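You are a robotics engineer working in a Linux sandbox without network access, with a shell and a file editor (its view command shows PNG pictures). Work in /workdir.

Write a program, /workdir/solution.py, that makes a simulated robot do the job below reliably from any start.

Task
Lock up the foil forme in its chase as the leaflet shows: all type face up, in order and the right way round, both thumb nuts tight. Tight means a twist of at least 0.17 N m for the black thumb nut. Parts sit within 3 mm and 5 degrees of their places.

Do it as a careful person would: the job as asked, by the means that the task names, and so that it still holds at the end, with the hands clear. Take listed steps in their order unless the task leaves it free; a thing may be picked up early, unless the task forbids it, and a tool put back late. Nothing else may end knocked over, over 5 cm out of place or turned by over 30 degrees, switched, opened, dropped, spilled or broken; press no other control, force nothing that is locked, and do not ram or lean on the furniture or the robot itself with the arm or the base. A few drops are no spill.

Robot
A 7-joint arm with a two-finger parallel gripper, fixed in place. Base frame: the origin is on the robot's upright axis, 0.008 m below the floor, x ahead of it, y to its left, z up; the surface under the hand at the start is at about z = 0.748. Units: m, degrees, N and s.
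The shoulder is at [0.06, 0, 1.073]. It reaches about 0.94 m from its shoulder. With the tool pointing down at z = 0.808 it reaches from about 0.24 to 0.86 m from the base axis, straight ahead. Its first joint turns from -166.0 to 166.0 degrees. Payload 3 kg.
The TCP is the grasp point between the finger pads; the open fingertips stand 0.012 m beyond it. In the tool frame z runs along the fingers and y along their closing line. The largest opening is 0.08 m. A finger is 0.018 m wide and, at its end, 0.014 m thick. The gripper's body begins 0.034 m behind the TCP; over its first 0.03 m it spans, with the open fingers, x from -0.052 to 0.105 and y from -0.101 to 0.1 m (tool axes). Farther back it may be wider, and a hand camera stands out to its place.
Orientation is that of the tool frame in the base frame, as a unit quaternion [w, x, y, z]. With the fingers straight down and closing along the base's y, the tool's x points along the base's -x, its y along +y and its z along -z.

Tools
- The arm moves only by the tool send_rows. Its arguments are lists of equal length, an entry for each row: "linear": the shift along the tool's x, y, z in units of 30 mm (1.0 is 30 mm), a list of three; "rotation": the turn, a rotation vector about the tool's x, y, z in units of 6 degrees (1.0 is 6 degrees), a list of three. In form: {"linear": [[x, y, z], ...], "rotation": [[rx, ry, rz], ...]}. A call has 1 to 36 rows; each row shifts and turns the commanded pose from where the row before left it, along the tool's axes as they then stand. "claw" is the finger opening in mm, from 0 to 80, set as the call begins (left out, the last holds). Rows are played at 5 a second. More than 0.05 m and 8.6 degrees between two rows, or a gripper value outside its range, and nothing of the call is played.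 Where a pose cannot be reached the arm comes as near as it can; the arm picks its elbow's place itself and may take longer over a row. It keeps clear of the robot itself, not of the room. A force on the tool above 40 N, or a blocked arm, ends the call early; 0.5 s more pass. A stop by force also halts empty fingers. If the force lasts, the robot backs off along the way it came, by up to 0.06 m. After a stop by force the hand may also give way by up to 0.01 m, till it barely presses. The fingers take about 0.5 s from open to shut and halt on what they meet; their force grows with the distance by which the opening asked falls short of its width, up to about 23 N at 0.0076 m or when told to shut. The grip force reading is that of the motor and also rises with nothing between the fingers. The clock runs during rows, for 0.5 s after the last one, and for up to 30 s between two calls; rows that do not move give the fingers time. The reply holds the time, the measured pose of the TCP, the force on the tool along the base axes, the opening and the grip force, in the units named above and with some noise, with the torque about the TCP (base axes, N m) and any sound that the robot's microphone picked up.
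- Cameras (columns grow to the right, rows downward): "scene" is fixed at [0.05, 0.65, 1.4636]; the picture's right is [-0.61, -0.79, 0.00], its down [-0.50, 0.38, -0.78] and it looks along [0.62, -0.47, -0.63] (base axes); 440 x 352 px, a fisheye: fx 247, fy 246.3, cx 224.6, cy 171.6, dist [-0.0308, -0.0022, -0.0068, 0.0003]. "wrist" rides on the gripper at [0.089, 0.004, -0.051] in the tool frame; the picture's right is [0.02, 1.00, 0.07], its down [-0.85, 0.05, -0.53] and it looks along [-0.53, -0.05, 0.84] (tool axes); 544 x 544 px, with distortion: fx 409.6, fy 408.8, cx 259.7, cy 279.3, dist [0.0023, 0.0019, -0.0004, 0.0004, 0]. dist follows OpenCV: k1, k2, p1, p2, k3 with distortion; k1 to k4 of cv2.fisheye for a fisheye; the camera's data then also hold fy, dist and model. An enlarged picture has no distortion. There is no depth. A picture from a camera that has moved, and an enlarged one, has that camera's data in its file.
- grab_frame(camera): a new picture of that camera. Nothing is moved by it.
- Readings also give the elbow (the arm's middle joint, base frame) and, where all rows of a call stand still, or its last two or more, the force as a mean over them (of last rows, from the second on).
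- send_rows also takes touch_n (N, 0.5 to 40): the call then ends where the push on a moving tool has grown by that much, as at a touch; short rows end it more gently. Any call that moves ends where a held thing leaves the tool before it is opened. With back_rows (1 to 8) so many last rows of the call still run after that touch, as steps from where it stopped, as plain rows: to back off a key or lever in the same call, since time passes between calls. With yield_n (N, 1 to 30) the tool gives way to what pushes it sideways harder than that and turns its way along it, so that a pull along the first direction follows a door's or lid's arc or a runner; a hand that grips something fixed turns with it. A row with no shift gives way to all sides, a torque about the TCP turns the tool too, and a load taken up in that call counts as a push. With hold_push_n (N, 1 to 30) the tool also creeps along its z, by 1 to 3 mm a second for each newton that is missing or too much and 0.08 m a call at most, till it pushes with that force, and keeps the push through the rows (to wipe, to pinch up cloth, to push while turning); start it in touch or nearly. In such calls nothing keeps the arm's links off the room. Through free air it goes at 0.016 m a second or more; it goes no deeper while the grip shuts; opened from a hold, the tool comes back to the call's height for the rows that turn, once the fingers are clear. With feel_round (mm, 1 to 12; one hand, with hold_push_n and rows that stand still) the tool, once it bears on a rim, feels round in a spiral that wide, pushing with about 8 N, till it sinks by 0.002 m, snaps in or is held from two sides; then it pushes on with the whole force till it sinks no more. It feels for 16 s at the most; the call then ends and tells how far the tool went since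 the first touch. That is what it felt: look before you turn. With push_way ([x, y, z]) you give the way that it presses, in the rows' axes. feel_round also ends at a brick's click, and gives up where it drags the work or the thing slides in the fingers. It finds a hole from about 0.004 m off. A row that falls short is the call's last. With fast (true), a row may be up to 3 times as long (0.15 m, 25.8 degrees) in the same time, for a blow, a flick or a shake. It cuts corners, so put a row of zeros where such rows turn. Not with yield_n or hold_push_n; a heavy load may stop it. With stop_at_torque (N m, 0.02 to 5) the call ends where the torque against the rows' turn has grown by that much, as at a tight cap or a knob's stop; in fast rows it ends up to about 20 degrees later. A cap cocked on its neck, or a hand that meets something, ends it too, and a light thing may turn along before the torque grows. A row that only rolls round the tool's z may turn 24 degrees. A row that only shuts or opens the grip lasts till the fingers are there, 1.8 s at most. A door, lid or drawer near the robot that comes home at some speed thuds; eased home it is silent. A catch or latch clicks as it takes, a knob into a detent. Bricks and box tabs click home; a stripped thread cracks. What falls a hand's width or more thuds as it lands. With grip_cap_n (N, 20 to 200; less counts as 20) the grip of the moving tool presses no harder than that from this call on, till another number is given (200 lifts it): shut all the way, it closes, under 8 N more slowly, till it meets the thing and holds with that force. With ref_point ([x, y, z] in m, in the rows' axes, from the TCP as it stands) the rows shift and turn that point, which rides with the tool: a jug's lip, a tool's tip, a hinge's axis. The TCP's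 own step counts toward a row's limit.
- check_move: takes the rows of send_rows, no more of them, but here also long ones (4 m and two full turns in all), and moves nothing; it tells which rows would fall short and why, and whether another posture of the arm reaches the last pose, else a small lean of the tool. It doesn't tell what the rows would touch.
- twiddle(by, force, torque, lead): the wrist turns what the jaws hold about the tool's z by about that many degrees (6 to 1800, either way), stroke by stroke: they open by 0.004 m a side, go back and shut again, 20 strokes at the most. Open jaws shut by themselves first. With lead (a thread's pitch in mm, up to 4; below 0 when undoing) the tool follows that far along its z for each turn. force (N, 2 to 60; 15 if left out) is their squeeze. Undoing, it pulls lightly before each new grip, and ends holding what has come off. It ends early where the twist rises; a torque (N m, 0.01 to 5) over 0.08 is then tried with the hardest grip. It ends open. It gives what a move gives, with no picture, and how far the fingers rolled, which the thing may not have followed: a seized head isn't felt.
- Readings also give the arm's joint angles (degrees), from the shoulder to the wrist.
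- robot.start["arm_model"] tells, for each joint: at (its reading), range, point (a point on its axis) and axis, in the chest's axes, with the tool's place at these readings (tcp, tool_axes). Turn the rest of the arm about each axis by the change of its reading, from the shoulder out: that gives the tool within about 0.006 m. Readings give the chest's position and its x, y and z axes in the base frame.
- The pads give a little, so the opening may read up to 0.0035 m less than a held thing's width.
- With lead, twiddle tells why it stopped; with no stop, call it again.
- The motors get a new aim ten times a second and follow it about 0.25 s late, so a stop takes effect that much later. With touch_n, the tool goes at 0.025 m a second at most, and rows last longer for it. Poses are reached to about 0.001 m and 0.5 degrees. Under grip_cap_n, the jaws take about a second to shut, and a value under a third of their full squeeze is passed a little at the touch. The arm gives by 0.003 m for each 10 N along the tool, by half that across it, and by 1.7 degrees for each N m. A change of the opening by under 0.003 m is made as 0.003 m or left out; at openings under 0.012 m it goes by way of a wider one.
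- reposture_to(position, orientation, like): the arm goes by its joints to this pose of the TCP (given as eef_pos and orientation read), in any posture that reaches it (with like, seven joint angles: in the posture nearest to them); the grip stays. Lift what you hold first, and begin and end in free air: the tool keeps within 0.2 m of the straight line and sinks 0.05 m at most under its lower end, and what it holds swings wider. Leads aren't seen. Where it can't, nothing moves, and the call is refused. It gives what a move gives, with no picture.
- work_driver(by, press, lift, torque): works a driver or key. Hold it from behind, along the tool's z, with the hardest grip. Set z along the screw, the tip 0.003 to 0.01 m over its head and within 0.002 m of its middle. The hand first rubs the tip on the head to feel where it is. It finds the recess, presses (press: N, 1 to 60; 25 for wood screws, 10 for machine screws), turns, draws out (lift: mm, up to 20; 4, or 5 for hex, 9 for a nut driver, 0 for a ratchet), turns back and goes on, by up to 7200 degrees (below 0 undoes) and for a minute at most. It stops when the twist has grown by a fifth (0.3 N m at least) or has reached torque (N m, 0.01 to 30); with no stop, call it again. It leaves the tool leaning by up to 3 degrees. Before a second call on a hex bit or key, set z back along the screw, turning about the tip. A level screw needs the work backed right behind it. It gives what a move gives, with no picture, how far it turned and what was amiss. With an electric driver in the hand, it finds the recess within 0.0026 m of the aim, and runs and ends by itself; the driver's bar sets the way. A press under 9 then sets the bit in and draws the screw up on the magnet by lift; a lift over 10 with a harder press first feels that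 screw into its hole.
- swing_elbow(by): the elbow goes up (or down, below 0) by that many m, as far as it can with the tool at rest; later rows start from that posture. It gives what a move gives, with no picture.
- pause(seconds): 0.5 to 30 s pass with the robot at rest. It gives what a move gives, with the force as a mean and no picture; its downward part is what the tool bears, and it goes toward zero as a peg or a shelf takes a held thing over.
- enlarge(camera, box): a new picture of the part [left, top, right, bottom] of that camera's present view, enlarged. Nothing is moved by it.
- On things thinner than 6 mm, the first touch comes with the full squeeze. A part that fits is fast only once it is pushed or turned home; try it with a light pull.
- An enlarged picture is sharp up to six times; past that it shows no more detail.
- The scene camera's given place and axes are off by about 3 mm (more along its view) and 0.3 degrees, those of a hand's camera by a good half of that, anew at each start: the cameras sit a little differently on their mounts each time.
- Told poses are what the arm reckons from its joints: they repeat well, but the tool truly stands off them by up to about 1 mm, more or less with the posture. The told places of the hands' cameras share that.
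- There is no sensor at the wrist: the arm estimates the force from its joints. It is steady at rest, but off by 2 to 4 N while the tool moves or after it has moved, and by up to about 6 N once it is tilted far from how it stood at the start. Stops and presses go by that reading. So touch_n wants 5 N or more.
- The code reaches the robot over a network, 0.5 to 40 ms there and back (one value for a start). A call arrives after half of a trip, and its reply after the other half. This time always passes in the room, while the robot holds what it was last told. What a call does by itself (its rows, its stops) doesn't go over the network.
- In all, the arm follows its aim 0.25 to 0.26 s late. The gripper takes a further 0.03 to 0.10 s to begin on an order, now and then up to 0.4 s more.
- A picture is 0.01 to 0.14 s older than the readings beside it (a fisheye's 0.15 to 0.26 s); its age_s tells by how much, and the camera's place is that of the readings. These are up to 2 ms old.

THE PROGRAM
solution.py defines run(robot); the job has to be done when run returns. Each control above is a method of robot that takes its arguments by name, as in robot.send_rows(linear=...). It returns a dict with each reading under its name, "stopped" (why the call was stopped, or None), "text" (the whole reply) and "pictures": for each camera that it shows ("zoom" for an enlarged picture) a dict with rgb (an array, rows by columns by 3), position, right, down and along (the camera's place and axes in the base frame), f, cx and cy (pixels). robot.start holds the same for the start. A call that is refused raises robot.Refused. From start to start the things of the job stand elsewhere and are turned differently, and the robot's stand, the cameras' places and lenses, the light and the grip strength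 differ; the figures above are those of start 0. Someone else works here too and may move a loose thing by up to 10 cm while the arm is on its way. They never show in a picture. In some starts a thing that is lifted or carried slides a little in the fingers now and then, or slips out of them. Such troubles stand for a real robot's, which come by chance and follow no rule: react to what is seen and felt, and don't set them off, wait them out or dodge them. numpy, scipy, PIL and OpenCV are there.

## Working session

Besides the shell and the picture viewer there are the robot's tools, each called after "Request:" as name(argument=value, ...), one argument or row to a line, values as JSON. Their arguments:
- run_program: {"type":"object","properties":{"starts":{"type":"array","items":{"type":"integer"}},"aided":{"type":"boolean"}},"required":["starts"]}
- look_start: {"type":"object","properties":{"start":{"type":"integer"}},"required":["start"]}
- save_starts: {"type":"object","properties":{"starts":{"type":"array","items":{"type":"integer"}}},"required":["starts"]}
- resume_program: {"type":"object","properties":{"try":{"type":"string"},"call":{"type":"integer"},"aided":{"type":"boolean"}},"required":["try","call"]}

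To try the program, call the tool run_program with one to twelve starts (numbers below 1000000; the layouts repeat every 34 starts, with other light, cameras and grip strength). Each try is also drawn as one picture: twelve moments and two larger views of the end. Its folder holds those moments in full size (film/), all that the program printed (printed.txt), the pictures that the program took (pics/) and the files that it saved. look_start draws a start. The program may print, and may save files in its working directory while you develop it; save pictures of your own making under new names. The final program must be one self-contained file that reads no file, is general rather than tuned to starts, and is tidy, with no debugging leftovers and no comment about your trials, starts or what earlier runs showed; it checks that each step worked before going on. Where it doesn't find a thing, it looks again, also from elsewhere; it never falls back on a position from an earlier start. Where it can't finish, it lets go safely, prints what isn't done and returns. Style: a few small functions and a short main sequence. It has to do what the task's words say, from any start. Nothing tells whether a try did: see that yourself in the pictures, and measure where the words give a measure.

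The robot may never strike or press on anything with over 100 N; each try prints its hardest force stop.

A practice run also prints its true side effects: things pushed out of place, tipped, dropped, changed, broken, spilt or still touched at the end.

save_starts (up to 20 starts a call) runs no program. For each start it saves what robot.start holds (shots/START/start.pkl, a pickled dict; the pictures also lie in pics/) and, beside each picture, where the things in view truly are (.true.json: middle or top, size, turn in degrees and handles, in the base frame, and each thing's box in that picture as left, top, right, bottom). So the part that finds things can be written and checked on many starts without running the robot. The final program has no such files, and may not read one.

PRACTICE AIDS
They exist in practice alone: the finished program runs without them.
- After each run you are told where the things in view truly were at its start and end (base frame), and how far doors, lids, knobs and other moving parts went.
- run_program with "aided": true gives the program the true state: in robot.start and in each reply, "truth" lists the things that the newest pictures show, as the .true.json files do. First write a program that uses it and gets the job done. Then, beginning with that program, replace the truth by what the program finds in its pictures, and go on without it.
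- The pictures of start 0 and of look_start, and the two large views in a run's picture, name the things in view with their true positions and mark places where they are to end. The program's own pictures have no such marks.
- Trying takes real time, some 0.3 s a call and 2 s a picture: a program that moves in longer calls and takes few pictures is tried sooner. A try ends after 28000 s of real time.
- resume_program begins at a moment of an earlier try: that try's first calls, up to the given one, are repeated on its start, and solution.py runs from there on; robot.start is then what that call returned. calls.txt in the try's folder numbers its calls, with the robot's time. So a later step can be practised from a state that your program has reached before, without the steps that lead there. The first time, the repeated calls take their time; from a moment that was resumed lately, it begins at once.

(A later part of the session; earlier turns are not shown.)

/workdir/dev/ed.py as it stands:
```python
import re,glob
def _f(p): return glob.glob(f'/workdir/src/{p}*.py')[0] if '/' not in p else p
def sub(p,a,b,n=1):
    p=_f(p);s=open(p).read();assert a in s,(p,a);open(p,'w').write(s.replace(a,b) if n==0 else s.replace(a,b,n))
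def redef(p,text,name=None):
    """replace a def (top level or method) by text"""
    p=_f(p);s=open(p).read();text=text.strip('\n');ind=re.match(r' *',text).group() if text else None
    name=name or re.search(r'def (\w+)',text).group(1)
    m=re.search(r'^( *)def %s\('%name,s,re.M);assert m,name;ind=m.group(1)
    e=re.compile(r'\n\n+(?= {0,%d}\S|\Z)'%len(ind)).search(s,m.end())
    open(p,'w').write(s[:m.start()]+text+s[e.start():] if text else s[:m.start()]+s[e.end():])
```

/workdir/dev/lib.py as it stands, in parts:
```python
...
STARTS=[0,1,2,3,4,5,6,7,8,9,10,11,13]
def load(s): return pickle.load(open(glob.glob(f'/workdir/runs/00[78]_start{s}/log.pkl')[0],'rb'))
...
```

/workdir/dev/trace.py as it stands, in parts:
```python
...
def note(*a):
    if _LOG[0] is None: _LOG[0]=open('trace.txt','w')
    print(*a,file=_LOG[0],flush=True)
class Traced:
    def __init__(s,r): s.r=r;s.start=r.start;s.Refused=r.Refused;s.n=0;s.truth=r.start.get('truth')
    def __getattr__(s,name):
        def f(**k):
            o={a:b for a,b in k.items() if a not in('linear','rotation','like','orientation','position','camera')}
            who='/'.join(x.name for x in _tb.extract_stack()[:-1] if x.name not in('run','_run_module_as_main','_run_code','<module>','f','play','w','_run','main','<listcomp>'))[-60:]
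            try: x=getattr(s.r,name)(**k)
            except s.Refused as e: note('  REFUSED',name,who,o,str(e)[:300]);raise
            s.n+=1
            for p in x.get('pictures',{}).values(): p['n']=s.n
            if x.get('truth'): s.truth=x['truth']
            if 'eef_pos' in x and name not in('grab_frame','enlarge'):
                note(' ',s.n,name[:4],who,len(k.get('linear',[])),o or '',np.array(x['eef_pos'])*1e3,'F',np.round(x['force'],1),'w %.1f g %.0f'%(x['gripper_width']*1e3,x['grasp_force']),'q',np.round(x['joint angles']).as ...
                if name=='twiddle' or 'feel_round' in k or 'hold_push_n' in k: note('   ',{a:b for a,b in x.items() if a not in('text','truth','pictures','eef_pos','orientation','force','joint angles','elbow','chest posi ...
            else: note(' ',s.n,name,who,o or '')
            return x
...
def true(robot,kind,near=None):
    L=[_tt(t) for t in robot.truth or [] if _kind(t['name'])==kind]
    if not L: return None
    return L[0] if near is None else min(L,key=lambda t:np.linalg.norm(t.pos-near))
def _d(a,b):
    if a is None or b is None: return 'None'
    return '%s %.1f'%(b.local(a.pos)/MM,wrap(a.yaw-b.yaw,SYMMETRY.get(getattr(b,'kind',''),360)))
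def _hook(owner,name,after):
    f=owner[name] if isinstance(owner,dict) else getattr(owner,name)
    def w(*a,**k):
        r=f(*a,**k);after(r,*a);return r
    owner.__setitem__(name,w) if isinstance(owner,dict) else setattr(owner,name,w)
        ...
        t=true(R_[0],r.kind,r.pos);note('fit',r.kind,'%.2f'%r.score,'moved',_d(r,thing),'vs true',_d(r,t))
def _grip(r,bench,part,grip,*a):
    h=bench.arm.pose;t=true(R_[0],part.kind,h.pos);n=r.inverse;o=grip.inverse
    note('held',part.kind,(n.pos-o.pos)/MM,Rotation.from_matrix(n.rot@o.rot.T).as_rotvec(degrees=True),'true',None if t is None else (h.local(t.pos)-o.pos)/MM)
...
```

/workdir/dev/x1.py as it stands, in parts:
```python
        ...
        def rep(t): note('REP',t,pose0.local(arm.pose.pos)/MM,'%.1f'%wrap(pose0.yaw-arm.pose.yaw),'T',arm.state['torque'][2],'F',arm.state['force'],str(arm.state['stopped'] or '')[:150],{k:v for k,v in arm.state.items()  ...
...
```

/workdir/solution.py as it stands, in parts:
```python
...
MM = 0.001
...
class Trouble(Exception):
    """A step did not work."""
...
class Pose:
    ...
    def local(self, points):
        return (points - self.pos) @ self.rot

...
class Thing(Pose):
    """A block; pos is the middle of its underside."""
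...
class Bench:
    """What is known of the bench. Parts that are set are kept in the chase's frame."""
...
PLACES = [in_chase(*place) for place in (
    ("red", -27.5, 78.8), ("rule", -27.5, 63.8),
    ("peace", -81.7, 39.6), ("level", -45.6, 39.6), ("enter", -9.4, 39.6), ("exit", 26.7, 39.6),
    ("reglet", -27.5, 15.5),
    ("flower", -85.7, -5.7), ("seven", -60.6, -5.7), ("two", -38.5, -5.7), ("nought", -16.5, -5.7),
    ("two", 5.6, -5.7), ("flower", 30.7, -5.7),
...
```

```bash
cd /workdir && python - <<'E'
exec(open('/workdir/dev/ed.py').read())
s=open('dev/trace.py').read()
a=s.index('def _grip');
s=s[:a]+'''_S=[None]
def _grip(r,bench):
    h=bench.arm.pose;t=true(R_[0],r.kind,h.pos);o=bench.held;who=_tb.extract_stack()[-3].name
    def d(n,o): return '%s %.1f'%((n.pos-o.pos)[::2]/MM,Rotation.from_matrix(n.rot@o.rot.T).as_rotvec(degrees=True)[1])
    if who=='pick': _S[0]=r;return
    note('HELD',r.kind,'%.2f %.2f'%(_S[0].score,r.score),'first',d(_S[0],o),'diff',d(r,_S[0]),'true',None if t is None or np.linalg.norm(t.pos-h.pos)>.09 else (h.local(t.pos)-o.pos)/MM)
R_=[None]
def save(bench,name):
    T=lambda t:t and (t.pos,t.rot,t.kind,t.score)
    _pk.dump(dict(n=R_[0].n,err=bench.arm.camera_error,chase=T(bench.chase),held=T(bench.held),loose=[T(t) for t in bench.loose],set=[T(t) for t in bench.set],rest={k:v for k,v in vars(bench).items() if k in('table','white','tall','area','surveys')}),open(name,'wb'))
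def restore(arm,name):
    D=_pk.load(open(name,'rb'));b=Bench.__new__(Bench);b.arm=arm;arm.camera_error=D['err'];b.surveys=1;vars(b).update(D['rest']);b.held=D.get('held') and Thing(*D['held'])
    b.chase=Thing(*D['chase']);b.loose=[Thing(*t) for t in D['loose']];b.set=[Thing(*t) for t in D['set']];return b
def traced(robot):
    R_[0]=Traced(robot);G=globals();_hook(G,'fit',_fit);_hook(G,'in_fingers',_grip)
    def init(s,m): Exception.__init__(s,m);note('TROUBLE',R_[0].n,'/'.join(x.name for x in _tb.extract_stack()[-5:-1] if x.name not in('w','sp','set_part','run')),m[:170].replace('the arm was stopped on its way: stopped in ',''))
    Trouble.__init__=init
    _hook(Bench,'survey',lambda r,b:note('SURVEY',R_[0].n,len(b.loose)+len(b.set),[k for k in {p.kind for p in PLACES} if sum(p.kind==k for p in PLACES)!=sum(p.kind==k for p in b.loose+b.set)],[(t.kind,b.chase.local(t.pos)/MM) for t in b.loose if t.pos[2]>b.table+.002]))
    _hook(G,'plan_move',lambda r,b,o,p,g:r and note('PLAN move',p.kind))
    _hook(G,'plan_drag',lambda r,b,o,p,g:r and note('PLAN drag',p.kind))
    f=G['set_part']
    def sp(bench,i):
        save(bench,f'b{i}.pkl');note('=====',i,PLACES[i].kind,R_[0].n,bench.arm.state['t']);f(bench,i);note('SET',i,PLACES[i].kind,_d(bench.set[i],PLACES[i]))
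    G['set_part']=sp
    g=G['recover']
    def rc(bench,*a): save(bench,f'r{R_[0].n}.pkl');R_[0].r.grab_frame(camera='wrist');R_[0].n+=1;return g(bench,*a)
    G['recover']=rc
    return R_[0]
_run=run
def run(robot):
    try: _run(traced(robot));note('END')
    except Exception: note('CRASH',_tb.format_exc()[-600:])
'''
s=s.replace("'w %.1f g %.0f'%(x['gripper_width']*1e3,x['grasp_force'])","'T %.2f w %.1f g %.0f'%(x['torque'][2],x['gripper_width']*1e3,x['grasp_force'])").replace("'main','<listcomp>'","'main','<listcomp>','sp','rc','set_part','move'").replace("if x['stopped'] else '')","if x['stopped'] else '',*[f'SOUND {v}' for a,v in x.items() if 'sound' in a or 'heard' in a])")
open('dev/trace.py','w').write(s)
E
cat > dev/rep.py <<'E'
import sys,glob,re
for d in sorted(glob.glob(f'/workdir/runs/{sys.argv[1]}_start*'),key=lambda d:int(d.split('start')[1])):
    L=open(d+'/trace.txt').read().split('\n');S=[l for l in L if l.startswith('SET')]
    m=max([(sum(float(x)**2 for x in re.search(r'\[(.*)\]',l).group(1).split())**.5,l.split()[1]) for l in S],default=(0,''))
    print(d.split('_')[-1],'set',len(S),'worst %.1f@%s'%m);i=''
    for k,l in enumerate(L):
        if l.startswith('====='): i=l.split()[1]
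        if re.match('TROUBLE|PLAN|  REFUSED',l) or l.startswith('SURVEY') and not l.endswith('20 [] []'): print('   ',i,l[:int(sys.argv[2]) if sys.argv[2:] else 130].replace('TROUBLE','!'))
        if 'SOUND' in l: print('   ',i,l.split()[0],l[l.index('SOUND'):][:60])
        if l.startswith('CRASH'): print('\n'.join(L[k:])[-400:])
E
cat src/*.py dev/trace.py > solution.py; python -c "import solution"
```

```text
(no output)
```

Request:
run_program(
  starts=[0,1,2,3,5,6,7,8],
  aided=true,
)

```text
start 0: the program ran to its end; ended at 1187 s after 763 calls; force stops 0; side effects: none; picture: runs/024_start0/film.png
truly, at the start (base frame, m): steel chase middle [0.563, 0.357, 0.761], turned -51.0 degrees; red head furniture middle [0.762, -0.006, 0.754], turned -69.0 degrees; beech reglet middle [0.795, 0.272, 0.754], turned -33.0 degrees; green furniture middle [0.221, 0.766, 0.754], turned 96.0 degrees; green furniture middle [0.522, 0.61, 0.754], turned 104.0 degrees; brass rule middle [0.428, 0.738, 0.759], turned -111.0 degrees; brass rule middle [0.499, 0.178, 0.759], turned -55.0 degrees; peace character type middle [0.277, 0.485, 0.759], turned -17.0 degrees; level character type middle [0.742, 0.191, 0.759], turned 62.0 degrees; enter character type middle [0.658, 0.187, 0.759], turned 59.0 degrees; exit character type middle [0.298, 0.573, 0.759], turned 110.0 degrees; flower ornament middle [0.357, 0.622, 0.759], turned 134.0 degrees; figure seven type middle [0.899, 0.131, 0.759], turned 159.0 degrees; figure two type middle [0.707, 0.429, 0.759], turned 149.0 degrees; figure nought type middle [0.378, 0.443, 0.759], turned -56.0 degrees; figure two type middle [0.578, 0.138, 0.759], turned 143.0 degrees
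truly, at the end (base frame, m): steel chase middle [0.563, 0.357, 0.761], turned -51.0 degrees; red head furniture middle [0.607, 0.429, 0.762], turned 129.0 degrees; beech reglet middle [0.558, 0.389, 0.762], turned 129.0 degrees; green furniture middle [0.221, 0.766, 0.754], turned 96.0 degrees; green furniture middle [0.522, 0.61, 0.754], turned 104.0 degrees; brass rule middle [0.596, 0.419, 0.767], turned -51.0 degrees; brass rule middle [0.499, 0.178, 0.759], turned -55.0 degrees; peace character type middle [0.543, 0.446, 0.767], turned -51.0 degrees; level character type middle [0.566, 0.418, 0.767], turned -51.0 degrees; enter character type middle [0.588, 0.39, 0.767], turned -51.0 degrees; exit character type middle [0.611, 0.362, 0.767], turned -51.0 degrees; flower ornament middle [0.357, 0.622, 0.759], turned 134.0 degrees; figure two type middle [0.661, 0.348, 0.771], turned 156.0 degrees; flower ornament middle [0.506, 0.421, 0.767], turned -51.0 degrees; wedge quoin middle [0.403, 0.324, 0.754], turned -57.0 degrees; wedge quoin middle [0.603, 0.028, 0.754], turned 146.0 degrees
The forme is not locked up: no two is to be seen; still to be set: two, flower, rule, green, green, quoin, quoin, nut, nut

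start 1: the program ran to its end; ended at 601 s after 365 calls; force stops 0; side effects: none; picture: runs/024_start1/film.png
truly, at the start (base frame, m): steel chase middle [0.491, 0.403, 0.754], turned 57.0 degrees; red head furniture middle [0.081, 0.671, 0.747], turned 26.0 degrees; beech reglet middle [0.69, -0.039, 0.747], turned -136.0 degrees; green furniture middle [0.425, 0.636, 0.747], turned 124.0 degrees; green furniture middle [0.766, 0.274, 0.747], turned -50.0 degrees; brass rule middle [0.257, 0.665, 0.753], turned 135.0 degrees; brass rule middle [0.684, 0.223, 0.753], turned -56.0 degrees; peace character type middle [0.19, 0.431, 0.753], turned -22.0 degrees; level character type middle [0.171, 0.59, 0.753], turned 164.0 degrees; enter character type middle [0.592, 0.135, 0.753], turned 139.0 degrees; exit character type middle [0.282, 0.486, 0.753], turned -50.0 degrees; flower ornament middle [0.539, 0.012, 0.753], turned -158.0 degrees; figure seven type middle [0.548, 0.188, 0.753], turned 141.0 degrees; figure two type middle [0.276, 0.555, 0.753], turned 79.0 degrees; figure nought type middle [0.575, 0.04, 0.753], turned -135.0 degrees; flower ornament middle [0.487, 0.128, 0.753], turned -85.0 degrees
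truly, at the end (base frame, m): steel chase middle [0.491, 0.403, 0.754], turned 57.0 degrees; red head furniture middle [0.078, 0.678, 0.75], turned 25.0 degrees; beech reglet middle [0.69, -0.039, 0.747], turned -136.0 degrees; green furniture middle [0.425, 0.636, 0.747], turned 124.0 degrees; green furniture middle [0.766, 0.274, 0.747], turned -50.0 degrees; brass rule middle [0.257, 0.665, 0.753], turned 135.0 degrees; brass rule middle [0.684, 0.223, 0.753], turned -56.0 degrees; peace character type middle [0.19, 0.431, 0.753], turned -22.0 degrees; level character type middle [0.171, 0.59, 0.753], turned 164.0 degrees; enter character type middle [0.592, 0.135, 0.753], turned 139.0 degrees; exit character type middle [0.282, 0.486, 0.753], turned -50.0 degrees; flower ornament middle [0.539, 0.012, 0.753], turned -158.0 degrees; figure seven type middle [0.548, 0.188, 0.753], turned 141.0 degrees; figure two type middle [0.276, 0.555, 0.753], turned 79.0 degrees; figure nought type middle [0.575, 0.04, 0.753], turned -135.0 degrees; flower ornament middle [0.487, 0.128, 0.753], turned -85.0 degrees
The forme is not locked up: no red is to be seen; still to be set: red, rule, peace, level, enter, exit, reglet, flower, seven, two, nought, two, flower, rule, green, green, quoin, quoin, nut, nut

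start 2: the program ran to its end; ended at 3353 s after 1612 calls; force stops 0; side effects: none; picture: runs/024_start2/film.png
truly, at the start (base frame, m): steel chase middle [0.585, 0.116, 0.76], turned -81.0 degrees; red head furniture middle [0.673, -0.25, 0.753], turned -55.0 degrees; beech reglet middle [0.542, -0.377, 0.753], turned -79.0 degrees; green furniture middle [0.666, 0.646, 0.753], turned 134.0 degrees; green furniture middle [0.515, 0.631, 0.753], turned 2.0 degrees; brass rule middle [0.681, 0.304, 0.759], turned -175.0 degrees; brass rule middle [0.463, -0.08, 0.759], turned 152.0 degrees; peace character type middle [0.703, 0.454, 0.759], turned -33.0 degrees; level character type middle [0.545, -0.172, 0.759], turned -52.0 degrees; enter character type middle [0.424, 0.354, 0.759], turned -56.0 degrees; exit character type middle [0.665, -0.111, 0.759], turned 30.0 degrees; flower ornament middle [0.42, 0.18, 0.759], turned -166.0 degrees; figure seven type middle [0.602, 0.459, 0.759], turned -125.0 degrees; figure two type middle [0.427, -0.344, 0.759], turned 94.0 degrees; figure nought type middle [0.477, -0.146, 0.759], turned 16.0 degrees; figure two type middle [0.533, 0.373, 0.759], turned 152.0 degrees
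truly, at the end (base frame, m): steel chase middle [0.585, 0.117, 0.76], turned -80.0 degrees; red head furniture middle [0.658, 0.158, 0.761], turned 100.0 degrees; beech reglet middle [0.596, 0.147, 0.761], turned 100.0 degrees; green furniture middle [0.609, 0.064, 0.761], turned 10.0 degrees; green furniture middle [0.536, 0.137, 0.761], turned 100.0 degrees; brass rule middle [0.643, 0.155, 0.767], turned 100.0 degrees; brass rule middle [0.554, 0.14, 0.767], turned -80.0 degrees; peace character type middle [0.61, 0.204, 0.767], turned -80.0 degrees; level character type middle [0.616, 0.169, 0.767], turned -80.0 degrees; enter character type middle [0.622, 0.133, 0.767], turned -80.0 degrees; exit character type middle [0.628, 0.097, 0.767], turned -80.0 degrees; flower ornament middle [0.585, 0.086, 0.767], turned 100.0 degrees; figure seven type middle [0.569, 0.176, 0.767], turned -80.0 degrees; figure two type middle [0.58, 0.111, 0.767], turned -80.0 degrees; figure nought type middle [0.577, 0.132, 0.767], turned -80.0 degrees; figure two type middle [0.573, 0.154, 0.767], turned -80.0 degrees
The forme is not locked up: the nut does not get tight; still to be set: nut, nut

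start 3: the program ran to its end; ended at 3317 s after 1526 calls; force stops 0; side effects: none; picture: runs/024_start3/film.png
truly, at the start (base frame, m): steel chase middle [0.597, 0.232, 0.756], turned -65.0 degrees; red head furniture middle [0.597, 0.584, 0.749], turned 69.0 degrees; beech reglet middle [0.406, 0.693, 0.749], turned 164.0 degrees; green furniture middle [0.788, -0.097, 0.749], turned -71.0 degrees; green furniture middle [0.685, -0.254, 0.749], turned -10.0 degrees; brass rule middle [0.534, 0.435, 0.755], turned -55.0 degrees; brass rule middle [0.517, -0.111, 0.755], turned -170.0 degrees; peace character type middle [0.453, 0.518, 0.755], turned -61.0 degrees; level character type middle [0.635, -0.101, 0.755], turned 170.0 degrees; enter character type middle [0.575, -0.275, 0.755], turned 144.0 degrees; exit character type middle [0.709, -0.124, 0.755], turned -86.0 degrees; flower ornament middle [0.627, -0.037, 0.755], turned -168.0 degrees; figure seven type middle [0.458, 0.332, 0.755], turned 59.0 degrees; figure two type middle [0.589, -0.155, 0.755], turned -23.0 degrees; figure nought type middle [0.456, 0.403, 0.755], turned -89.0 degrees; figure two type middle [0.314, 0.511, 0.755], turned 115.0 degrees
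truly, at the end (base frame, m): steel chase middle [0.597, 0.232, 0.756], turned -66.0 degrees; beech reglet middle [0.6, 0.264, 0.757], turned -66.0 degrees; green furniture middle [0.635, 0.188, 0.757], turned -156.0 degrees; green furniture middle [0.545, 0.239, 0.757], turned 114.0 degrees; brass rule middle [0.562, 0.247, 0.763], turned 114.0 degrees; flower ornament middle [0.557, 0.309, 0.763], turned -66.0 degrees; figure seven type middle [0.567, 0.286, 0.763], turned -66.0 degrees; figure two type middle [0.576, 0.266, 0.763], turned -66.0 degrees; figure nought type middle [0.586, 0.246, 0.763], turned 114.0 degrees; figure two type middle [0.595, 0.226, 0.763], turned -66.0 degrees; flower ornament middle [0.605, 0.203, 0.763], turned 114.0 degrees; wedge quoin middle [0.647, 0.162, 0.757], turned 24.0 degrees; wedge quoin middle [0.52, 0.227, 0.757], turned 114.0 degrees; black thumb nut middle [0.52, 0.227, 0.768], turned -84.0 degrees; leaflet middle [0.825, 0.434, 0.876], turned -72.0 degrees
The forme is not locked up: the nut does not get tight; still to be set: nut, nut

start 5: the program ran to its end; ended at 1805 s after 926 calls; force stops 0; side effects: none; picture: runs/024_start5/film.png
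truly, at the start (base frame, m): steel chase middle [0.408, 0.523, 0.752], turned -124.0 degrees; red head furniture middle [0.031, 0.722, 0.745], turned -37.0 degrees; beech reglet middle [0.635, 0.467, 0.745], turned -49.0 degrees; green furniture middle [-0.034, 0.642, 0.745], turned 175.0 degrees; green furniture middle [0.728, 0.19, 0.745], turned -134.0 degrees; brass rule middle [0.224, 0.779, 0.751], turned 119.0 degrees; brass rule middle [0.591, 0.066, 0.751], turned -44.0 degrees; peace character type middle [0.618, 0.215, 0.751], turned -163.0 degrees; level character type middle [0.691, 0.234, 0.751], turned -57.0 degrees; enter character type middle [0.476, 0.2, 0.751], turned 8.0 degrees; exit character type middle [0.216, 0.443, 0.751], turned 164.0 degrees; flower ornament middle [0.759, 0.324, 0.751], turned -115.0 degrees; figure seven type middle [0.173, 0.666, 0.751], turned 68.0 degrees; figure two type middle [0.214, 0.594, 0.751], turned 44.0 degrees; figure nought type middle [0.107, 0.608, 0.751], turned -131.0 degrees; figure two type middle [0.544, 0.31, 0.751], turned 3.0 degrees
truly, at the end (base frame, m): steel chase middle [0.408, 0.522, 0.752], turned -124.0 degrees; red head furniture middle [0.489, 0.502, 0.753], turned 56.0 degrees; beech reglet middle [0.437, 0.537, 0.753], turned -124.0 degrees; green furniture middle [0.387, 0.57, 0.753], turned -124.0 degrees; green furniture middle [0.39, 0.467, 0.753], turned 146.0 degrees; brass rule middle [0.477, 0.51, 0.759], turned -124.0 degrees; brass rule middle [0.402, 0.56, 0.759], turned 56.0 degrees; peace character type middle [0.487, 0.568, 0.759], turned -124.0 degrees; level character type middle [0.467, 0.538, 0.759], turned -124.0 degrees; enter character type middle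 [0.447, 0.509, 0.759], turned -124.0 degrees; exit character type middle [0.427, 0.479, 0.759], turned -124.0 degrees; flower ornament middle [0.387, 0.5, 0.759], turned 56.0 degrees; figure seven type middle [0.438, 0.576, 0.759], turned -124.0 degrees; figure two type middle [0.401, 0.521, 0.759], turned -124.0 degrees; figure nought type middle [0.413, 0.539, 0.759], turned 56.0 degrees; figure two type middle [0.426, 0.558, 0.759], turned -124.0 degrees

start 6: the program ran to its end; ended at 1246 s after 749 calls; force stops 0; side effects: none; picture: runs/024_start6/film.png
truly, at the start (base frame, m): steel chase middle [0.522, 0.367, 0.746], turned -48.0 degrees; red head furniture middle [0.868, 0.073, 0.739], turned 133.0 degrees; beech reglet middle [0.275, 0.782, 0.739], turned -117.0 degrees; green furniture middle [0.523, 0.6, 0.739], turned 29.0 degrees; green furniture middle [0.643, -0.039, 0.739], turned -145.0 degrees; brass rule middle [0.365, 0.677, 0.745], turned -52.0 degrees; brass rule middle [0.647, 0.44, 0.745], turned 122.0 degrees; peace character type middle [0.647, 0.192, 0.745], turned 119.0 degrees; level character type middle [0.189, 0.615, 0.745], turned -171.0 degrees; enter character type middle [0.262, 0.617, 0.745], turned 151.0 degrees; exit character type middle [0.34, 0.572, 0.745], turned -138.0 degrees; flower ornament middle [0.238, 0.461, 0.745], turned -104.0 degrees; figure seven type middle [0.587, 0.21, 0.745], turned -124.0 degrees; figure two type middle [0.337, 0.503, 0.745], turned -172.0 degrees; figure nought type middle [0.606, 0.034, 0.745], turned -163.0 degrees; figure two type middle [0.595, 0.11, 0.745], turned 24.0 degrees
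truly, at the end (base frame, m): steel chase middle [0.522, 0.368, 0.746], turned -48.0 degrees; red head furniture middle [0.562, 0.441, 0.747], turned -48.0 degrees; beech reglet middle [0.515, 0.399, 0.747], turned -48.0 degrees; green furniture middle [0.535, 0.595, 0.739], turned 119.0 degrees; green furniture middle [0.643, -0.039, 0.739], turned -145.0 degrees; brass rule middle [0.551, 0.43, 0.753], turned 132.0 degrees; brass rule middle [0.647, 0.44, 0.745], turned 122.0 degrees; peace character type middle [0.497, 0.455, 0.753], turned -48.0 degrees; level character type middle [0.521, 0.428, 0.753], turned -48.0 degrees; enter character type middle [0.545, 0.402, 0.753], turned -48.0 degrees; exit character type middle [0.569, 0.375, 0.753], turned -48.0 degrees; flower ornament middle [0.46, 0.428, 0.753], turned -48.0 degrees; figure seven type middle [0.478, 0.409, 0.753], turned -48.0 degrees; figure two type middle [0.405, 0.546, 0.745], turned -172.0 degrees; figure nought type middle [0.723, 0.111, 0.745], turned -162.0 degrees; figure two type middle [0.595, 0.11, 0.745], turned 24.0 degrees
The forme is not locked up: there is no room to take the two; still to be set: two, nought, two, flower, rule, green, green, quoin, quoin, nut, nut

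start 7: the program ran to its end; ended at 1757 s after 983 calls; force stops 0; side effects: none; picture: runs/024_start7/film.png
truly, at the start (base frame, m): steel chase middle [0.393, 0.407, 0.754], turned -60.0 degrees; red head furniture middle [0.752, 0.17, 0.747], turned -70.0 degrees; beech reglet middle [0.596, -0.053, 0.747], turned -22.0 degrees; green furniture middle [0.483, 0.542, 0.747], turned -70.0 degrees; green furniture middle [0.374, 0.724, 0.747], turned 132.0 degrees; brass rule middle [0.29, 0.671, 0.753], turned 122.0 degrees; brass rule middle [0.608, 0.114, 0.753], turned 114.0 degrees; peace character type middle [0.551, 0.308, 0.753], turned 11.0 degrees; level character type middle [0.519, 0.231, 0.753], turned -144.0 degrees; enter character type middle [0.462, 0.071, 0.753], turned 96.0 degrees; exit character type middle [0.227, 0.613, 0.753], turned -72.0 degrees; flower ornament middle [0.248, 0.549, 0.753], turned 78.0 degrees; figure two type middle [0.673, 0.312, 0.753], turned -129.0 degrees; figure nought type middle [0.423, 0.132, 0.753], turned -16.0 degrees; figure two type middle [0.142, 0.474, 0.753], turned 107.0 degrees; flower ornament middle [0.244, 0.496, 0.753], turned 161.0 degrees
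truly, at the end (base frame, m): steel chase middle [0.393, 0.408, 0.754], turned -60.0 degrees; red head furniture middle [0.447, 0.471, 0.755], turned 120.0 degrees; beech reglet middle [0.393, 0.44, 0.755], turned 120.0 degrees; green furniture middle [0.341, 0.41, 0.755], turned -60.0 degrees; green furniture middle [0.434, 0.367, 0.755], turned 30.0 degrees; brass rule middle [0.356, 0.419, 0.761], turned 120.0 degrees; brass rule middle [0.434, 0.464, 0.761], turned -60.0 degrees; peace character type middle [0.387, 0.499, 0.761], turned -60.0 degrees; level character type middle [0.405, 0.467, 0.761], turned -60.0 degrees; enter character type middle [0.422, 0.436, 0.761], turned -60.0 degrees; exit character type middle [0.44, 0.405, 0.761], turned -60.0 degrees; flower ornament middle [0.346, 0.48, 0.761], turned 120.0 degrees; figure seven type middle [0.358, 0.458, 0.761], turned -60.0 degrees; figure two type middle [0.369, 0.439, 0.761], turned -60.0 degrees; figure nought type middle [0.38, 0.42, 0.761], turned 120.0 degrees; figure two type middle [0.391, 0.401, 0.761], turned -60.0 degrees

start 8: the program ran to its end; ended at 1217 s after 790 calls; force stops 0; side effects: none; picture: runs/024_start8/film.png
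truly, at the start (base frame, m): steel chase middle [0.584, 0.452, 0.758], turned 23.0 degrees; red head furniture middle [0.862, 0.213, 0.751], turned -38.0 degrees; beech reglet middle [0.201, 0.768, 0.751], turned -105.0 degrees; green furniture middle [0.511, 0.649, 0.751], turned 128.0 degrees; green furniture middle [0.697, 0.112, 0.751], turned 102.0 degrees; brass rule middle [0.374, 0.648, 0.757], turned -32.0 degrees; brass rule middle [0.813, -0.013, 0.757], turned 86.0 degrees; peace character type middle [0.189, 0.627, 0.757], turned -59.0 degrees; level character type middle [0.669, 0.265, 0.757], turned 112.0 degrees; enter character type middle [0.734, 0.347, 0.757], turned 14.0 degrees; exit character type middle [0.277, 0.584, 0.757], turned 132.0 degrees; flower ornament middle [0.261, 0.453, 0.757], turned -21.0 degrees; figure seven type middle [0.772, 0.199, 0.757], turned -142.0 degrees; figure two type middle [0.553, 0.212, 0.757], turned 151.0 degrees; figure nought type middle [0.345, 0.448, 0.757], turned 124.0 degrees; figure two type middle [0.311, 0.478, 0.757], turned -158.0 degrees
truly, at the end (base frame, m): steel chase middle [0.584, 0.452, 0.758], turned 23.0 degrees; red head furniture middle [0.528, 0.514, 0.759], turned -157.0 degrees; beech reglet middle [0.553, 0.456, 0.759], turned -157.0 degrees; green furniture middle [0.511, 0.649, 0.751], turned 128.0 degrees; green furniture middle [0.697, 0.112, 0.751], turned 102.0 degrees; brass rule middle [0.535, 0.501, 0.765], turned -157.0 degrees; brass rule middle [0.813, -0.013, 0.757], turned 86.0 degrees; peace character type middle [0.493, 0.457, 0.765], turned 23.0 degrees; level character type middle [0.527, 0.471, 0.765], turned 23.0 degrees; enter character type middle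 [0.56, 0.485, 0.765], turned 23.0 degrees; exit character type middle [0.593, 0.499, 0.765], turned 23.0 degrees; flower ornament middle [0.507, 0.414, 0.765], turned -157.0 degrees; figure seven type middle [0.53, 0.424, 0.765], turned 23.0 degrees; figure two type middle [0.551, 0.432, 0.765], turned 23.0 degrees; figure nought type middle [0.571, 0.44, 0.765], turned 23.0 degrees; figure two type middle [0.604, 0.452, 0.765], turned 21.0 degrees
The forme is not locked up: the two is not where it was thought to be; still to be set: two, flower, rule, green, green, quoin, quoin, nut, nut
```

```bash
cd /workdir; python dev/rep.py 024
```

```text
start0 set 11 worst 1.2@4
    8 PLAN move seven
    11 PLAN move two
    11 ! 495 fetch/travel/go row 15: the held thing left the tool; the commanded pose is now the measured one
    11 SURVEY 562 19 ['two'] []
    11 ! 562 fetch no two is to be seen
    11 SURVEY 629 19 ['two'] []
    11 ! 629 fetch no two is to be seen
    11 SURVEY 696 19 ['two'] []
    11 ! 696 fetch no two is to be seen
    11 SURVEY 763 19 ['two'] []
    11 ! 763 fetch no two is to be seen
    11 ! 763  no two is to be seen; still to be set: two, flower, rule, green, green, quoin, quoin, nut, nut
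start1 set 0 worst 0.0@
    0 ! 115 fetch/pick/go row 4: the held thing left the tool; the commanded pose is now the measured one
    0 SURVEY 173 19 ['red'] []
    0 ! 173 fetch no red is to be seen
    0 SURVEY 240 19 ['red'] []
    0 ! 240 fetch no red is to be seen
    0 SURVEY 307 19 ['red'] []
    0 ! 307 fetch no red is to be seen
    0 SURVEY 365 19 ['red'] []
    0 ! 365 fetch no red is to be seen
    0 ! 365  no red is to be seen; still to be set: red, rule, peace, level, enter, exit, reglet, flower, seven, two, nought, two,
start2 set 18 worst 1.1@1
    12 PLAN move flower
    13 ! 556 fetch/see_chase the chase is no longer where it was
    15 PLAN drag green
    15 ! 680 <genexpr>/make_room/shift_part/drag the part to be drawn along is not there
    15 PLAN drag green
    18 ! 962 tighten the nut does not get tight
    18 ! 1141 tighten the nut does not get tight
    18 ! 1320 tighten the nut does not get tight
    18 ! 1433 tighten/go the arm fell short of its aim
    18 ! 1612 tighten the nut does not get tight
    18 ! 1612  the nut does not get tight; still to be set: nut, nut
start3 set 18 worst 1.4@7
    9 ! 386 seat/look_at_set/see the two is not where it was thought to be
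    18 ! 810 tighten the nut does not get tight
    18 ! 989 tighten the nut does not get tight
    18 ! 1168 tighten the nut does not get tight
    18 ! 1347 tighten the nut does not get tight
    18 ! 1526 tighten the nut does not get tight
    18 ! 1526  the nut does not get tight; still to be set: nut, nut
start5 set 20 worst 1.4@11
    0 ! 106 fetch/pick/go row 6: the held thing left the tool; the commanded pose is now the measured one
    6 PLAN move reglet
start6 set 9 worst 1.1@5
    7 ! 346 fetch/travel/go row 20: the held thing left the tool; the commanded pose is now the measured one
    7 ! 394 fetch/travel/go row 30: the held thing left the tool; the commanded pose is now the measured one
    7 SURVEY 440 20 [] [('flower', array([-79.28, -21.32,   8.  ]))]
    7 PLAN drag nut
    7 PLAN drag two
    7 PLAN drag flower
    9 PLAN drag nought
    9 PLAN move green
    9 ! 560 fetch there is no room to take the two
    9 SURVEY 606 20 [] [('flower', array([-25.95, -45.89,   8.  ]))]
    9 ! 606 fetch there is no room to take the two
    9 SURVEY 646 20 [] [('flower', array([-25.77, -46.02,   8.  ]))]
    9 ! 646 fetch there is no room to take the two
    9 SURVEY 692 20 [] [('flower', array([-26.15, -45.99,   8.  ]))]
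    9 PLAN drag nut
    9 ! 703 fetch there is no room to take the two
    9 SURVEY 749 20 [] [('flower', array([-25.59, -46.48,   8.  ]))]
    9 ! 749 fetch there is no room to take the two
    9 ! 749  there is no room to take the two; still to be set: two, nought, two, flower, rule, green, green, quoin, quoin, nut, n
start7 set 20 worst 1.0@7
    11 PLAN move two
    11 ! 427 <genexpr>/make_room/shift_part/pick the fingers missed the two
    11 PLAN move two
    15 PLAN drag green
    15 ! 617 <genexpr>/make_room/shift_part/drag the part to be drawn along is not there
    15 PLAN drag green
    15 ! 670 <genexpr>/make_room/shift_part/drag the part to be drawn along is not there
    15 PLAN drag green
start8 set 11 worst 1.2@5
    0 PLAN drag red
    0 ! 107 <genexpr>/make_room/shift_part/drag the part to be drawn along is not there
    0 PLAN drag red
    5 ! 322 fetch/pick the fingers missed the exit
    11 ! 600 seat/look_at_set/see the two is not where it was thought to be
    11 ! 649 seat/look_at_set/see the two is not where it was thought to be
    11 ! 692 seat/look_at_set/see the two is not where it was thought to be
    11 ! 741 seat/look_at_set/see the two is not where it was thought to be
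    11 ! 790 seat/look_at_set/see the two is not where it was thought to be
    11 ! 790  the two is not where it was thought to be; still to be set: two, flower, rule, green, green, quoin, quoin, nut, nut
```

```bash
cd /workdir
cat > dev/tw.py <<'E'
import sys,glob,re
for d in sorted(glob.glob(f'/workdir/runs/{sys.argv[1]}')):
    L=[l for l in open(d+'/trace.txt') if 'tighten' in l or l.startswith('=====')];o=[]
    T=lambda l:float(re.search(r' T (\S+)',l).group(1));W=lambda l:float(re.search(r' w (\S+)',l).group(1));g=0
    for a,b in zip(L,L[1:]):
        if a.startswith(('=====','TROUBLE')) and o and o[-1]!='|': o.append('|')
        if ' T ' in a and ' T ' in b and 'claw' in b and W(a)<26<W(b): o.append('%d'%round(100*(T(a)-T(b))));g=re.search(r' g (\S+)',a).group(1)
    if o: print(d[-8:],'g',g,' '.join(o[:int(sys.argv[2])]))
E
python dev/tw.py '024_*' 64; grep -n tighten runs/024_start3/trace.txt | sed -n '80,96p' | cut -c1-150
```

```text
4_start2 g 22 -1 -1 1 -3 4 4 8 2 2 -3 -7 -2 2 7 -5 9 -1 5 -1 15 -15 13 8 2 -1 0 7 3 -17 0 -5 8 -8 | -1 1 6 11 -8 9 19 -1 -7 16 2 12 3 13 14 2 4 18 5 7 10 14 -1 13 -1 25 13 3 1 13
4_start3 g 20 1 0 4 9 1 3 0 1 1 2 3 4 -1 -8 -16 18 -8 14 -12 4 -6 13 6 12 1 -3 -3 17 -1 13 7 15 -8 | -12 -1 2 15 -13 7 -3 6 -8 17 -3 9 3 -4 -2 -1 -1 3 0 1 -9 4 7 18 4 2 -7 18 1 14
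4_start5 g 33 -2 0 -3 12 0 -4 7 -2 -2 -3 -3 4 -2 15 -5 18 -4 39 11 13 0 31 | -1 0 -4 3 2 2 -1 -10 -3 -2 -4 -3 0 30 -1 8 -13 16 18 -9 9 33
4_start7 g 43 1 5 5 1 1 -5 7 2 4 -7 7 2 -8 -1 37 -12 19 9 38 | -5 1 -13 9 6 13 -2 5 -3 -3 -3 -10 -3 12 3 21 20
927:  757 send tighten/claw 4 {'claw': 0.0} [520.  227.6 779.5] F [ 0.2 -0.9 -1.1] T -0.35 w 23.6 g 20 q [  23   27    3  133   -4   20 -125] 
928:  758 send tighten 19  [520.1 227.9 779.7] F [ 1.9  1.4 -0.8] T 0.07 w 23.6 g 20 q [ 51  29 -21 132  27  23 -20] 
929:  759 send tighten/claw 4 {'claw': 34.0} [520.1 227.9 779.7] F [ 1.4  1.4 -0.7] T 0.03 w 33.5 g 0 q [ 51  29 -21 132  27  23 -20] 
930:  760 send tighten/go 19  [520.3 227.6 779.4] F [ 0.8  2.4 -1.5] T -0.13 w 33.5 g 0 q [  24   27    2  133   -4   20 -125] 
931:  761 send tighten/claw 4 {'claw': 0.0} [520.2 227.6 779.4] F [ 0.6  2.6 -1.4] T -0.17 w 23.6 g 20 q [  24   27    2  133   -4   20 -125] 
932:  762 send tighten 22  [520.4 227.8 779.8] F [ 0.3  1.1 -1.4] T -0.08 w 23.6 g 20 q [ 55  30 -25 131  32  24   0] 
933:  763 send tighten/claw 4 {'claw': 34.0} [520.4 227.8 779.8] F [ 0.4  1.2 -1.6] T -0.02 w 33.5 g 0 q [ 55  30 -25 131  32  24   0] 
934:  764 send tighten/go 22  [519.8 228.1 779.4] F [ 0.9  1.6 -1.9] T -0.10 w 33.5 g 0 q [  23   27    3  133   -4   20 -125] 
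935:  765 send tighten/claw 4 {'claw': 0.0} [519.7 227.8 779.4] F [-0.2 -0.4 -1.6] T -0.15 w 23.6 g 20 q [  23   27    3  133   -4   20 -125] 
936:  766 send tighten 20  [520.1 227.9 779.8] F [ 1.9  1.3 -1.5] T 0.04 w 24.0 g 20 q [ 52  29 -22 132  28  24 -13] 
937:  767 send tighten/claw 4 {'claw': 34.0} [520.2 227.9 779.8] F [ 2.   1.9 -1.6] T -0.09 w 34.0 g 0 q [ 52  29 -22 132  28  23 -13] 
938:  768 send tighten/go 20  [520.3 227.3 779.6] F [ 0.3  1.6 -1. ] T -0.10 w 34.0 g 0 q [  23   27    3  133   -4   20 -125] 
939:  769 send tighten/claw 4 {'claw': 0.0} [520.4 227.4 779.6] F [ 0.7  2.  -1.1] T -0.09 w 23.6 g 20 q [  23   27    3  133   -4   20 -125] 
940:  770 send tighten 21  [520.4 227.9 779.9] F [ 1.6  0.9 -2.4] T -0.08 w 24.0 g 20 q [ 53  30 -23 132  30  24  -7] 
941:  771 send tighten/claw 4 {'claw': 34.0} [520.3 227.9 779.5] F [ 1.2  0.4 -2.8] T -0.14 w 34.0 g 0 q [ 53  30 -23 132  30  24  -7] 
942:  772 send tighten/go 21  [520.1 228.1 779.5] F [ 0.8  1.7 -1.4] T -0.08 w 34.0 g 0 q [  22   27    4  133   -4   21 -125] 
943:  773 send tighten/claw 4 {'claw': 0.0} [519.9 227.7 779.5] F [-0.2 -0.2 -1.2] T -0.08 w 23.6 g 20 q [  22   27    3  133   -4   21 -125] 
```

```bash
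cd /workdir && c(){ grep -B$3 -m1 "^TROUBLE $2" runs/024_start$1/trace.txt | sed 's/<genexpr>\/make_room\///; s/np.float64//' | cut -c1-175; echo; }; c 2 680 5; c 7 617 3; c 8 107 3; c 7 427 5; c 8 322 5; c 8 600 14; c 3 386 4; c 2 556 2
```

```text
fit green 0.98 moved [0.65 1.15 0.  ] 0.1 vs true [ 0.13 -0.02  0.73] 0.2
  677 send fetch/shift_part/drag/travel/go 9  [664.5 646.  814.7] F [-0.8  0.3 -1.3] T -0.03 w 59.6 g 0 q [  34   79   26   46  -68   26 -127] 
  678 send fetch/shift_part/drag/claw 4 {'claw': 0.0} [664.5 646.  814.7] F [-0.9  0.1 -1.3] T -0.01 w 0.0 g 17 q [  34   79   26   46  -68   26 -127] 
  679 send fetch/shift_part/drag/touch 10 {'touch_n': 9} [665.  645.1 779.4] F [-1.4 -1.7 -0.4] T -0.05 w 0.0 g 17 q [  36   85   26   38  -67   25 -129] 
  680 send fetch/shift_part/drag/touch 9 {'touch_n': 6} [665.2 645.9 774.5] F [-0.5 -1.8  4.8] T -0.07 w 0.0 g 17 q [  37   87   26   36  -66   25 -130] 
TROUBLE 680 shift_part/drag the part to be drawn along is not there

  615 send fetch/shift_part/drag/claw 4 {'claw': 0.0} [374.1 724.6 806.4] F [-2.2 -2.   0.2] T 0.19 w 0.0 g 34 q [62 68  9 50 -9 63  3] 
  616 send fetch/shift_part/drag/touch 10 {'touch_n': 9} [374.2 724.1 770.1] F [-2.2 -1.9  0.9] T 0.15 w 0.0 g 34 q [62 72  9 47 -9 61  3] 
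  617 send fetch/shift_part/drag/touch 9 {'touch_n': 6} [374.6 725.1 766.1] F [-2.6 -3.2  5.7] T 0.14 w 0.0 g 33 q [63 73  8 46 -9 61  3] 
TROUBLE 617 shift_part/drag the part to be drawn along is not there

  105 send fetch/shift_part/drag/claw 4 {'claw': 0.0} [867.2 213.5 810.8] F [-0.2 -0.3  1.5] T 0.20 w 0.0 g 26 q [11 69  8 52 -9 44  4] 
  106 send fetch/shift_part/drag/touch 10 {'touch_n': 9} [867.1 212.9 775.4] F [-0.2 -1.   1.1] T 0.15 w 0.0 g 26 q [11 74  7 48 -9 43  3] 
  107 send fetch/shift_part/drag/touch 9 {'touch_n': 6} [867.8 214.4 771.4] F [ 0.8 -0.8  4.9] T 0.14 w 0.0 g 26 q [11 74  7 47 -9 43  4] 
TROUBLE 107 shift_part/drag the part to be drawn along is not there

fit two 1.00 moved [-0.99  0.15  0.  ] -1.4 vs true [ 0.   -0.37  1.34] 0.1
  424 send fetch/shift_part/pick/go 6 {'claw': (41.99999999999999)} [142.1 474.  796.8] F [-2.1 -1.5  1. ] T 0.16 w 42.1 g 0 q [ 47  24  29 138 -30  23  -5] 
  425 send fetch/shift_part/pick/go 10 {'touch_n': 9} [142.6 474.1 761.9] F [-1.4 -1.9  1.8] T 0.16 w 42.1 g 0 q [ 52  30  23 136 -36  19  -1] 
  426 send fetch/shift_part/pick/claw 4 {'claw': 0.0} [142.7 474.1 761.9] F [-1.5 -1.8  1.8] T 0.15 w 0.0 g 33 q [ 52  30  23 136 -36  19  -1] 
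  427 send fetch/shift_part/pick/claw 4 {'claw': 41.99999999999999} [142.6 474.1 761.9] F [-1.7 -1.8  1.9] T 0.15 w 41.5 g 0 q [ 52  30  23 136 -36  19  -1] 
TROUBLE 427 shift_part/pick the fingers missed the two

fit exit 0.99 moved [-0.27  0.01  0.  ] -0.0 vs true [-0.21  0.78  0.5 ] 0.1
  319 send fetch/pick/go 6 {'claw': (48.0)} [276.3 582.9 800.1] F [-0.4 -0.3  1.6] T 0.13 w 47.5 g 0 q [ 67  36   2 110  -3  34 -61] 
  320 send fetch/pick/go 10 {'touch_n': 9} [276.1 584.  765.3] F [ 0.9 -0.1  0.4] T 0.11 w 47.5 g 0 q [ 68  40   1 109  -1  30 -62] 
  321 send fetch/pick/claw 4 {'claw': 0.0} [276.1 584.  765.3] F [ 0.8 -0.1  0.5] T 0.10 w 0.0 g 26 q [ 68  40   1 109  -1  30 -62] 
  322 send fetch/pick/claw 4 {'claw': 48.0} [276.1 584.  765.3] F [ 0.8 -0.2  0.4] T 0.12 w 47.7 g 0 q [ 68  40   1 109  -1  30 -62] 
TROUBLE 322 fetch/pick the fingers missed the exit

fit chase 0.99 moved [-0.05 -0.17  0.  ] 0.0 vs true [-0.03 -0.35  0.5 ] -0.2
  591 enlarge seat/look_at_set/see/look {'box': [194, 104, 334, 243]}
fit two 0.98 moved [-0.63  0.82  0.  ] -0.2 vs true [-0.79 -0.04  0.5 ] -0.4
  592 send seat/push_home/push/travel/go 17  [621.1 461.9 823.5] F [ 0.8 -1.6  1.3] T 0.12 w 0.0 g 27 q [ 26  51  17  80 -17  51 -65] 
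  593 send seat/push_home/push/go 4 {'claw': 0.0} [621.  462.4 803.1] F [-0.5 -1.3  1.7] T 0.05 w 0.0 g 26 q [ 27  53  17  80 -18  49 -64] 
  594 send seat/push_home/push/go 9 {'touch_n': 9} [621.  461.4 772.2] F [ 0.3 -1.1  2.7] T 0.18 w 0.0 g 27 q [ 27  56  16  79 -18  47 -64] 
  595 send seat/push_home/push/touch 4 {'touch_n': 9} [618.2 460.7 773.3] F [0.1 1.6 1. ] T 0.22 w 0.0 g 27 q [ 27  56  16  80 -18  47 -64] 
  596 send seat/push_home/push/touch 9 {'touch_n': 6} [613.1 458.2 773.7] F [5.1 2.1 1.2] T 0.14 w 0.0 g 26 q [ 27  55  16  82 -18  46 -64] 
  597 send seat/push_home/push/go 9  [613.6 458.9 823.4] F [ 0.4 -1.1 -0.1] T 0.13 w 0.0 g 27 q [ 26  50  18  83 -17  50 -64] 
  598 send seat/look_at_set/travel/go 7  [593.2 458.4 874.9] F [ 0.5 -1.  -0.5] T 0.14 w 0.0 g 27 q [ 25  42  19  89 -16  52 -63] 
  599 grab_frame seat/look_at_set/see_chase/look 
fit chase 1.00 moved [ 0.3  -0.04  0.  ] 0.0 vs true [ 0.27 -0.39  0.5 ] -0.2
  600 enlarge seat/look_at_set/see/look {'box': [193, 105, 332, 243]}
fit two 0.22 moved [-1.01  0.18  0.  ] -0.6 vs true [-13.65   2.23   0.5 ] 1.2
TROUBLE 600 seat/look_at_set/see the two is not where it was thought to be

  385 grab_frame seat/look_at_set/see_chase/look 
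fit chase 0.91 moved [-0.22 -0.17  0.  ] -0.1 vs true [-0.99  0.34  1.02] -0.5
  386 enlarge seat/look_at_set/see/look {'box': [217, 115, 353, 251]}
fit two 0.39 moved [-0.75  0.21  0.  ] -0.5 vs true [-0.94 -2.19  1.02] 0.0
TROUBLE 386 seat/look_at_set/see the two is not where it was thought to be

  556 grab_frame fetch/see_chase/look 
fit chase 0.58 moved [ 0.57 -0.37  0.  ] 0.1 vs true [-0.09  0.9   0.73] 0.4
TROUBLE 556 fetch/see_chase the chase is no longer where it was
```

```bash
cd /workdir && grep -h HELD runs/024_start*/trace.txt | python -c "
import sys,re,numpy as np,collections
D=collections.defaultdict(list)
for l in sys.stdin:
    k=l.split()[1];n=[float(x) for x in re.findall(r'-?\d+\.\d*',l)]
    k='type' if k in('peace','level','enter','exit','flower','seven','two','nought') else k
    if max(map(abs,n[5:8]))>1.5 or len(n)>8 and max(map(abs,n[8:]))>2: print(l.strip())
    else: D[k].append(n[:8])
np.set_printoptions(precision=2,suppress=True)
for k,v in D.items(): v=np.array(v);print(k,len(v),v.mean(0),v.std(0))
"; for s in 0 1 2 3 5 6 7 8; do echo -n "s$s "; grep -m1 "pick/claw" runs/024_start$s/trace.txt | grep -o " g [0-9]*"; done
```

```text
HELD red 0.82 0.65 first [ 0.05 -0.01] -0.2 diff [-0.03  1.91] 0.4 true [-0.19  0.07  2.3 ]
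HELD rule 0.59 0.79 first [ 8.16 -0.74] 1.0 diff [-2.8   1.31] 0.5 true [0.13 0.46 1.  ]
HELD seven 0.66 0.53 first [-0.    1.37] 1.8 diff [ 0.68 -0.93] -2.6 true [-1.75  0.66  1.02]
HELD nought 0.75 0.60 first [ 1.29 -0.95] -0.7 diff [ 1.99 -1.  ] -1.4 true [0.86 0.32 0.8 ]
HELD quoin 0.70 0.74 first [ 1.42 -0.99] 1.2 diff [-2.59  1.04] -1.9 true None
HELD quoin 0.73 0.79 first [ 1.22 -0.44] 0.1 diff [-2.03  3.02] 0.8 true None
HELD rule 0.27 0.39 first [-5.07  8.4 ] -5.5 diff [ 2.19 -5.01] 2.4 true [-0.57 -0.35  1.4 ]
HELD level 0.53 0.53 first [ 0.35 -0.74] -0.4 diff [1.67 0.19] 0.8 true [-0.56  0.39  0.8 ]
HELD reglet 0.35 0.47 first [0.53 0.02] 0.5 diff [ 1.25 -2.35] 2.1 true [0.25 0.34 1.9 ]
HELD rule 0.33 0.28 first [-3.95  5.13] -3.4 diff [-1.65  2.85] -1.8 true [-1.11  0.28  1.71]
HELD green 0.50 0.48 first [ 0.5  -0.53] 0.4 diff [-1.47  2.85] -1.4 true [-0.27 -0.87  0.04]
HELD quoin 0.74 0.68 first [ 0.65 -0.38] -0.3 diff [-2.49  1.11] -0.3 true [-1.1 -0.1  1.2]
HELD quoin 0.71 0.76 first [ 0.44 -0.1 ] -0.5 diff [-2.55  1.09] -0.2 true None
HELD rule 0.99 0.34 first [-0.12  0.98] -0.3 diff [-1.52  8.41] 2.3 true [0.3  0.47 0.8 ]
HELD enter 0.80 0.83 first [ 1.2 -0.2] 0.7 diff [0.13 1.9 ] -0.4 true [1.01 0.12 2.2 ]
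HELD reglet 0.77 0.66 first [-0.87 -0.81] -1.2 diff [2.7  0.94] 2.3 true [ 0.01 -0.59 -0.03]
HELD reglet 0.62 1.00 first [-2.77  1.92] -0.3 diff [ 1.7  -1.13] 0.2 true [-0.7  -0.24 -0.26]
HELD flower 0.64 0.30 first [ 1.11 -0.45] 0.1 diff [-2.44  1.75] -1.5 true [-0.54  0.31  4.1 ]
HELD rule 0.94 0.41 first [0.35 0.25] -0.1 diff [-0.57  4.03] 1.3 true [ 0.43  0.37 -0.6 ]
HELD quoin 0.68 0.71 first [-0.13  0.75] -0.2 diff [-1.54  0.74] -0.8 true None
HELD rule 0.62 0.72 first [-0.39  2.42] 0.1 diff [0.21 3.34] 0.6 true [0.27 0.18 3.5 ]
HELD exit 0.66 0.81 first [ 0.67 -0.03] -0.4 diff [-0.7   1.79] -0.0 true [-0.11 -0.38  2.  ]
HELD reglet 0.61 0.91 first [-2.04  3.66] -2.2 diff [ 1.41 -2.56] 1.9 true [-0.29 -0.27  0.6 ]
type 61 [ 0.73  0.72  0.88 -0.23 -0.06  0.09 -0.05 -0.06] [0.11 0.12 0.54 0.51 0.32 0.42 0.33 0.29]
reglet 4 [ 0.78  0.8   0.59  0.07  0.23  0.11 -0.41 -0.05] [0.14 0.14 0.63 1.72 0.73 0.6  0.56 0.32]
red 6 [ 0.56  0.65  0.1   0.36 -0.13  0.04 -0.08  0.02] [0.18 0.22 0.34 0.6  0.44 0.34 0.27 0.3 ]
rule 5 [ 0.71  0.72  0.28 -0.58 -0.44  0.19 -0.23  0.02] [0.05 0.18 0.33 1.15 0.16 0.22 0.4  0.07]
green 8 [ 0.6   0.61  0.73 -0.04  0.4   0.15  0.05  0.09] [0.08 0.11 1.26 0.91 0.94 0.75 0.61 0.67]
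nut 6 [ 0.76  0.79 -2.34  1.67 -1.07 -0.04 -0.02  0.03] [0.11 0.13 1.75 1.49 1.47 0.7  0.56 0.4 ]
quoin 3 [ 0.56  0.77  0.38 -0.19 -0.43 -1.11  0.28  0.37] [0.06 0.02 0.25 0.22 0.31 0.14 0.05 0.12]
s0  g 22
s1  g 27
s2  g 22
s3  g 20
s5  g 33
s6  g 20
s7  g 43
s8  g 34
```

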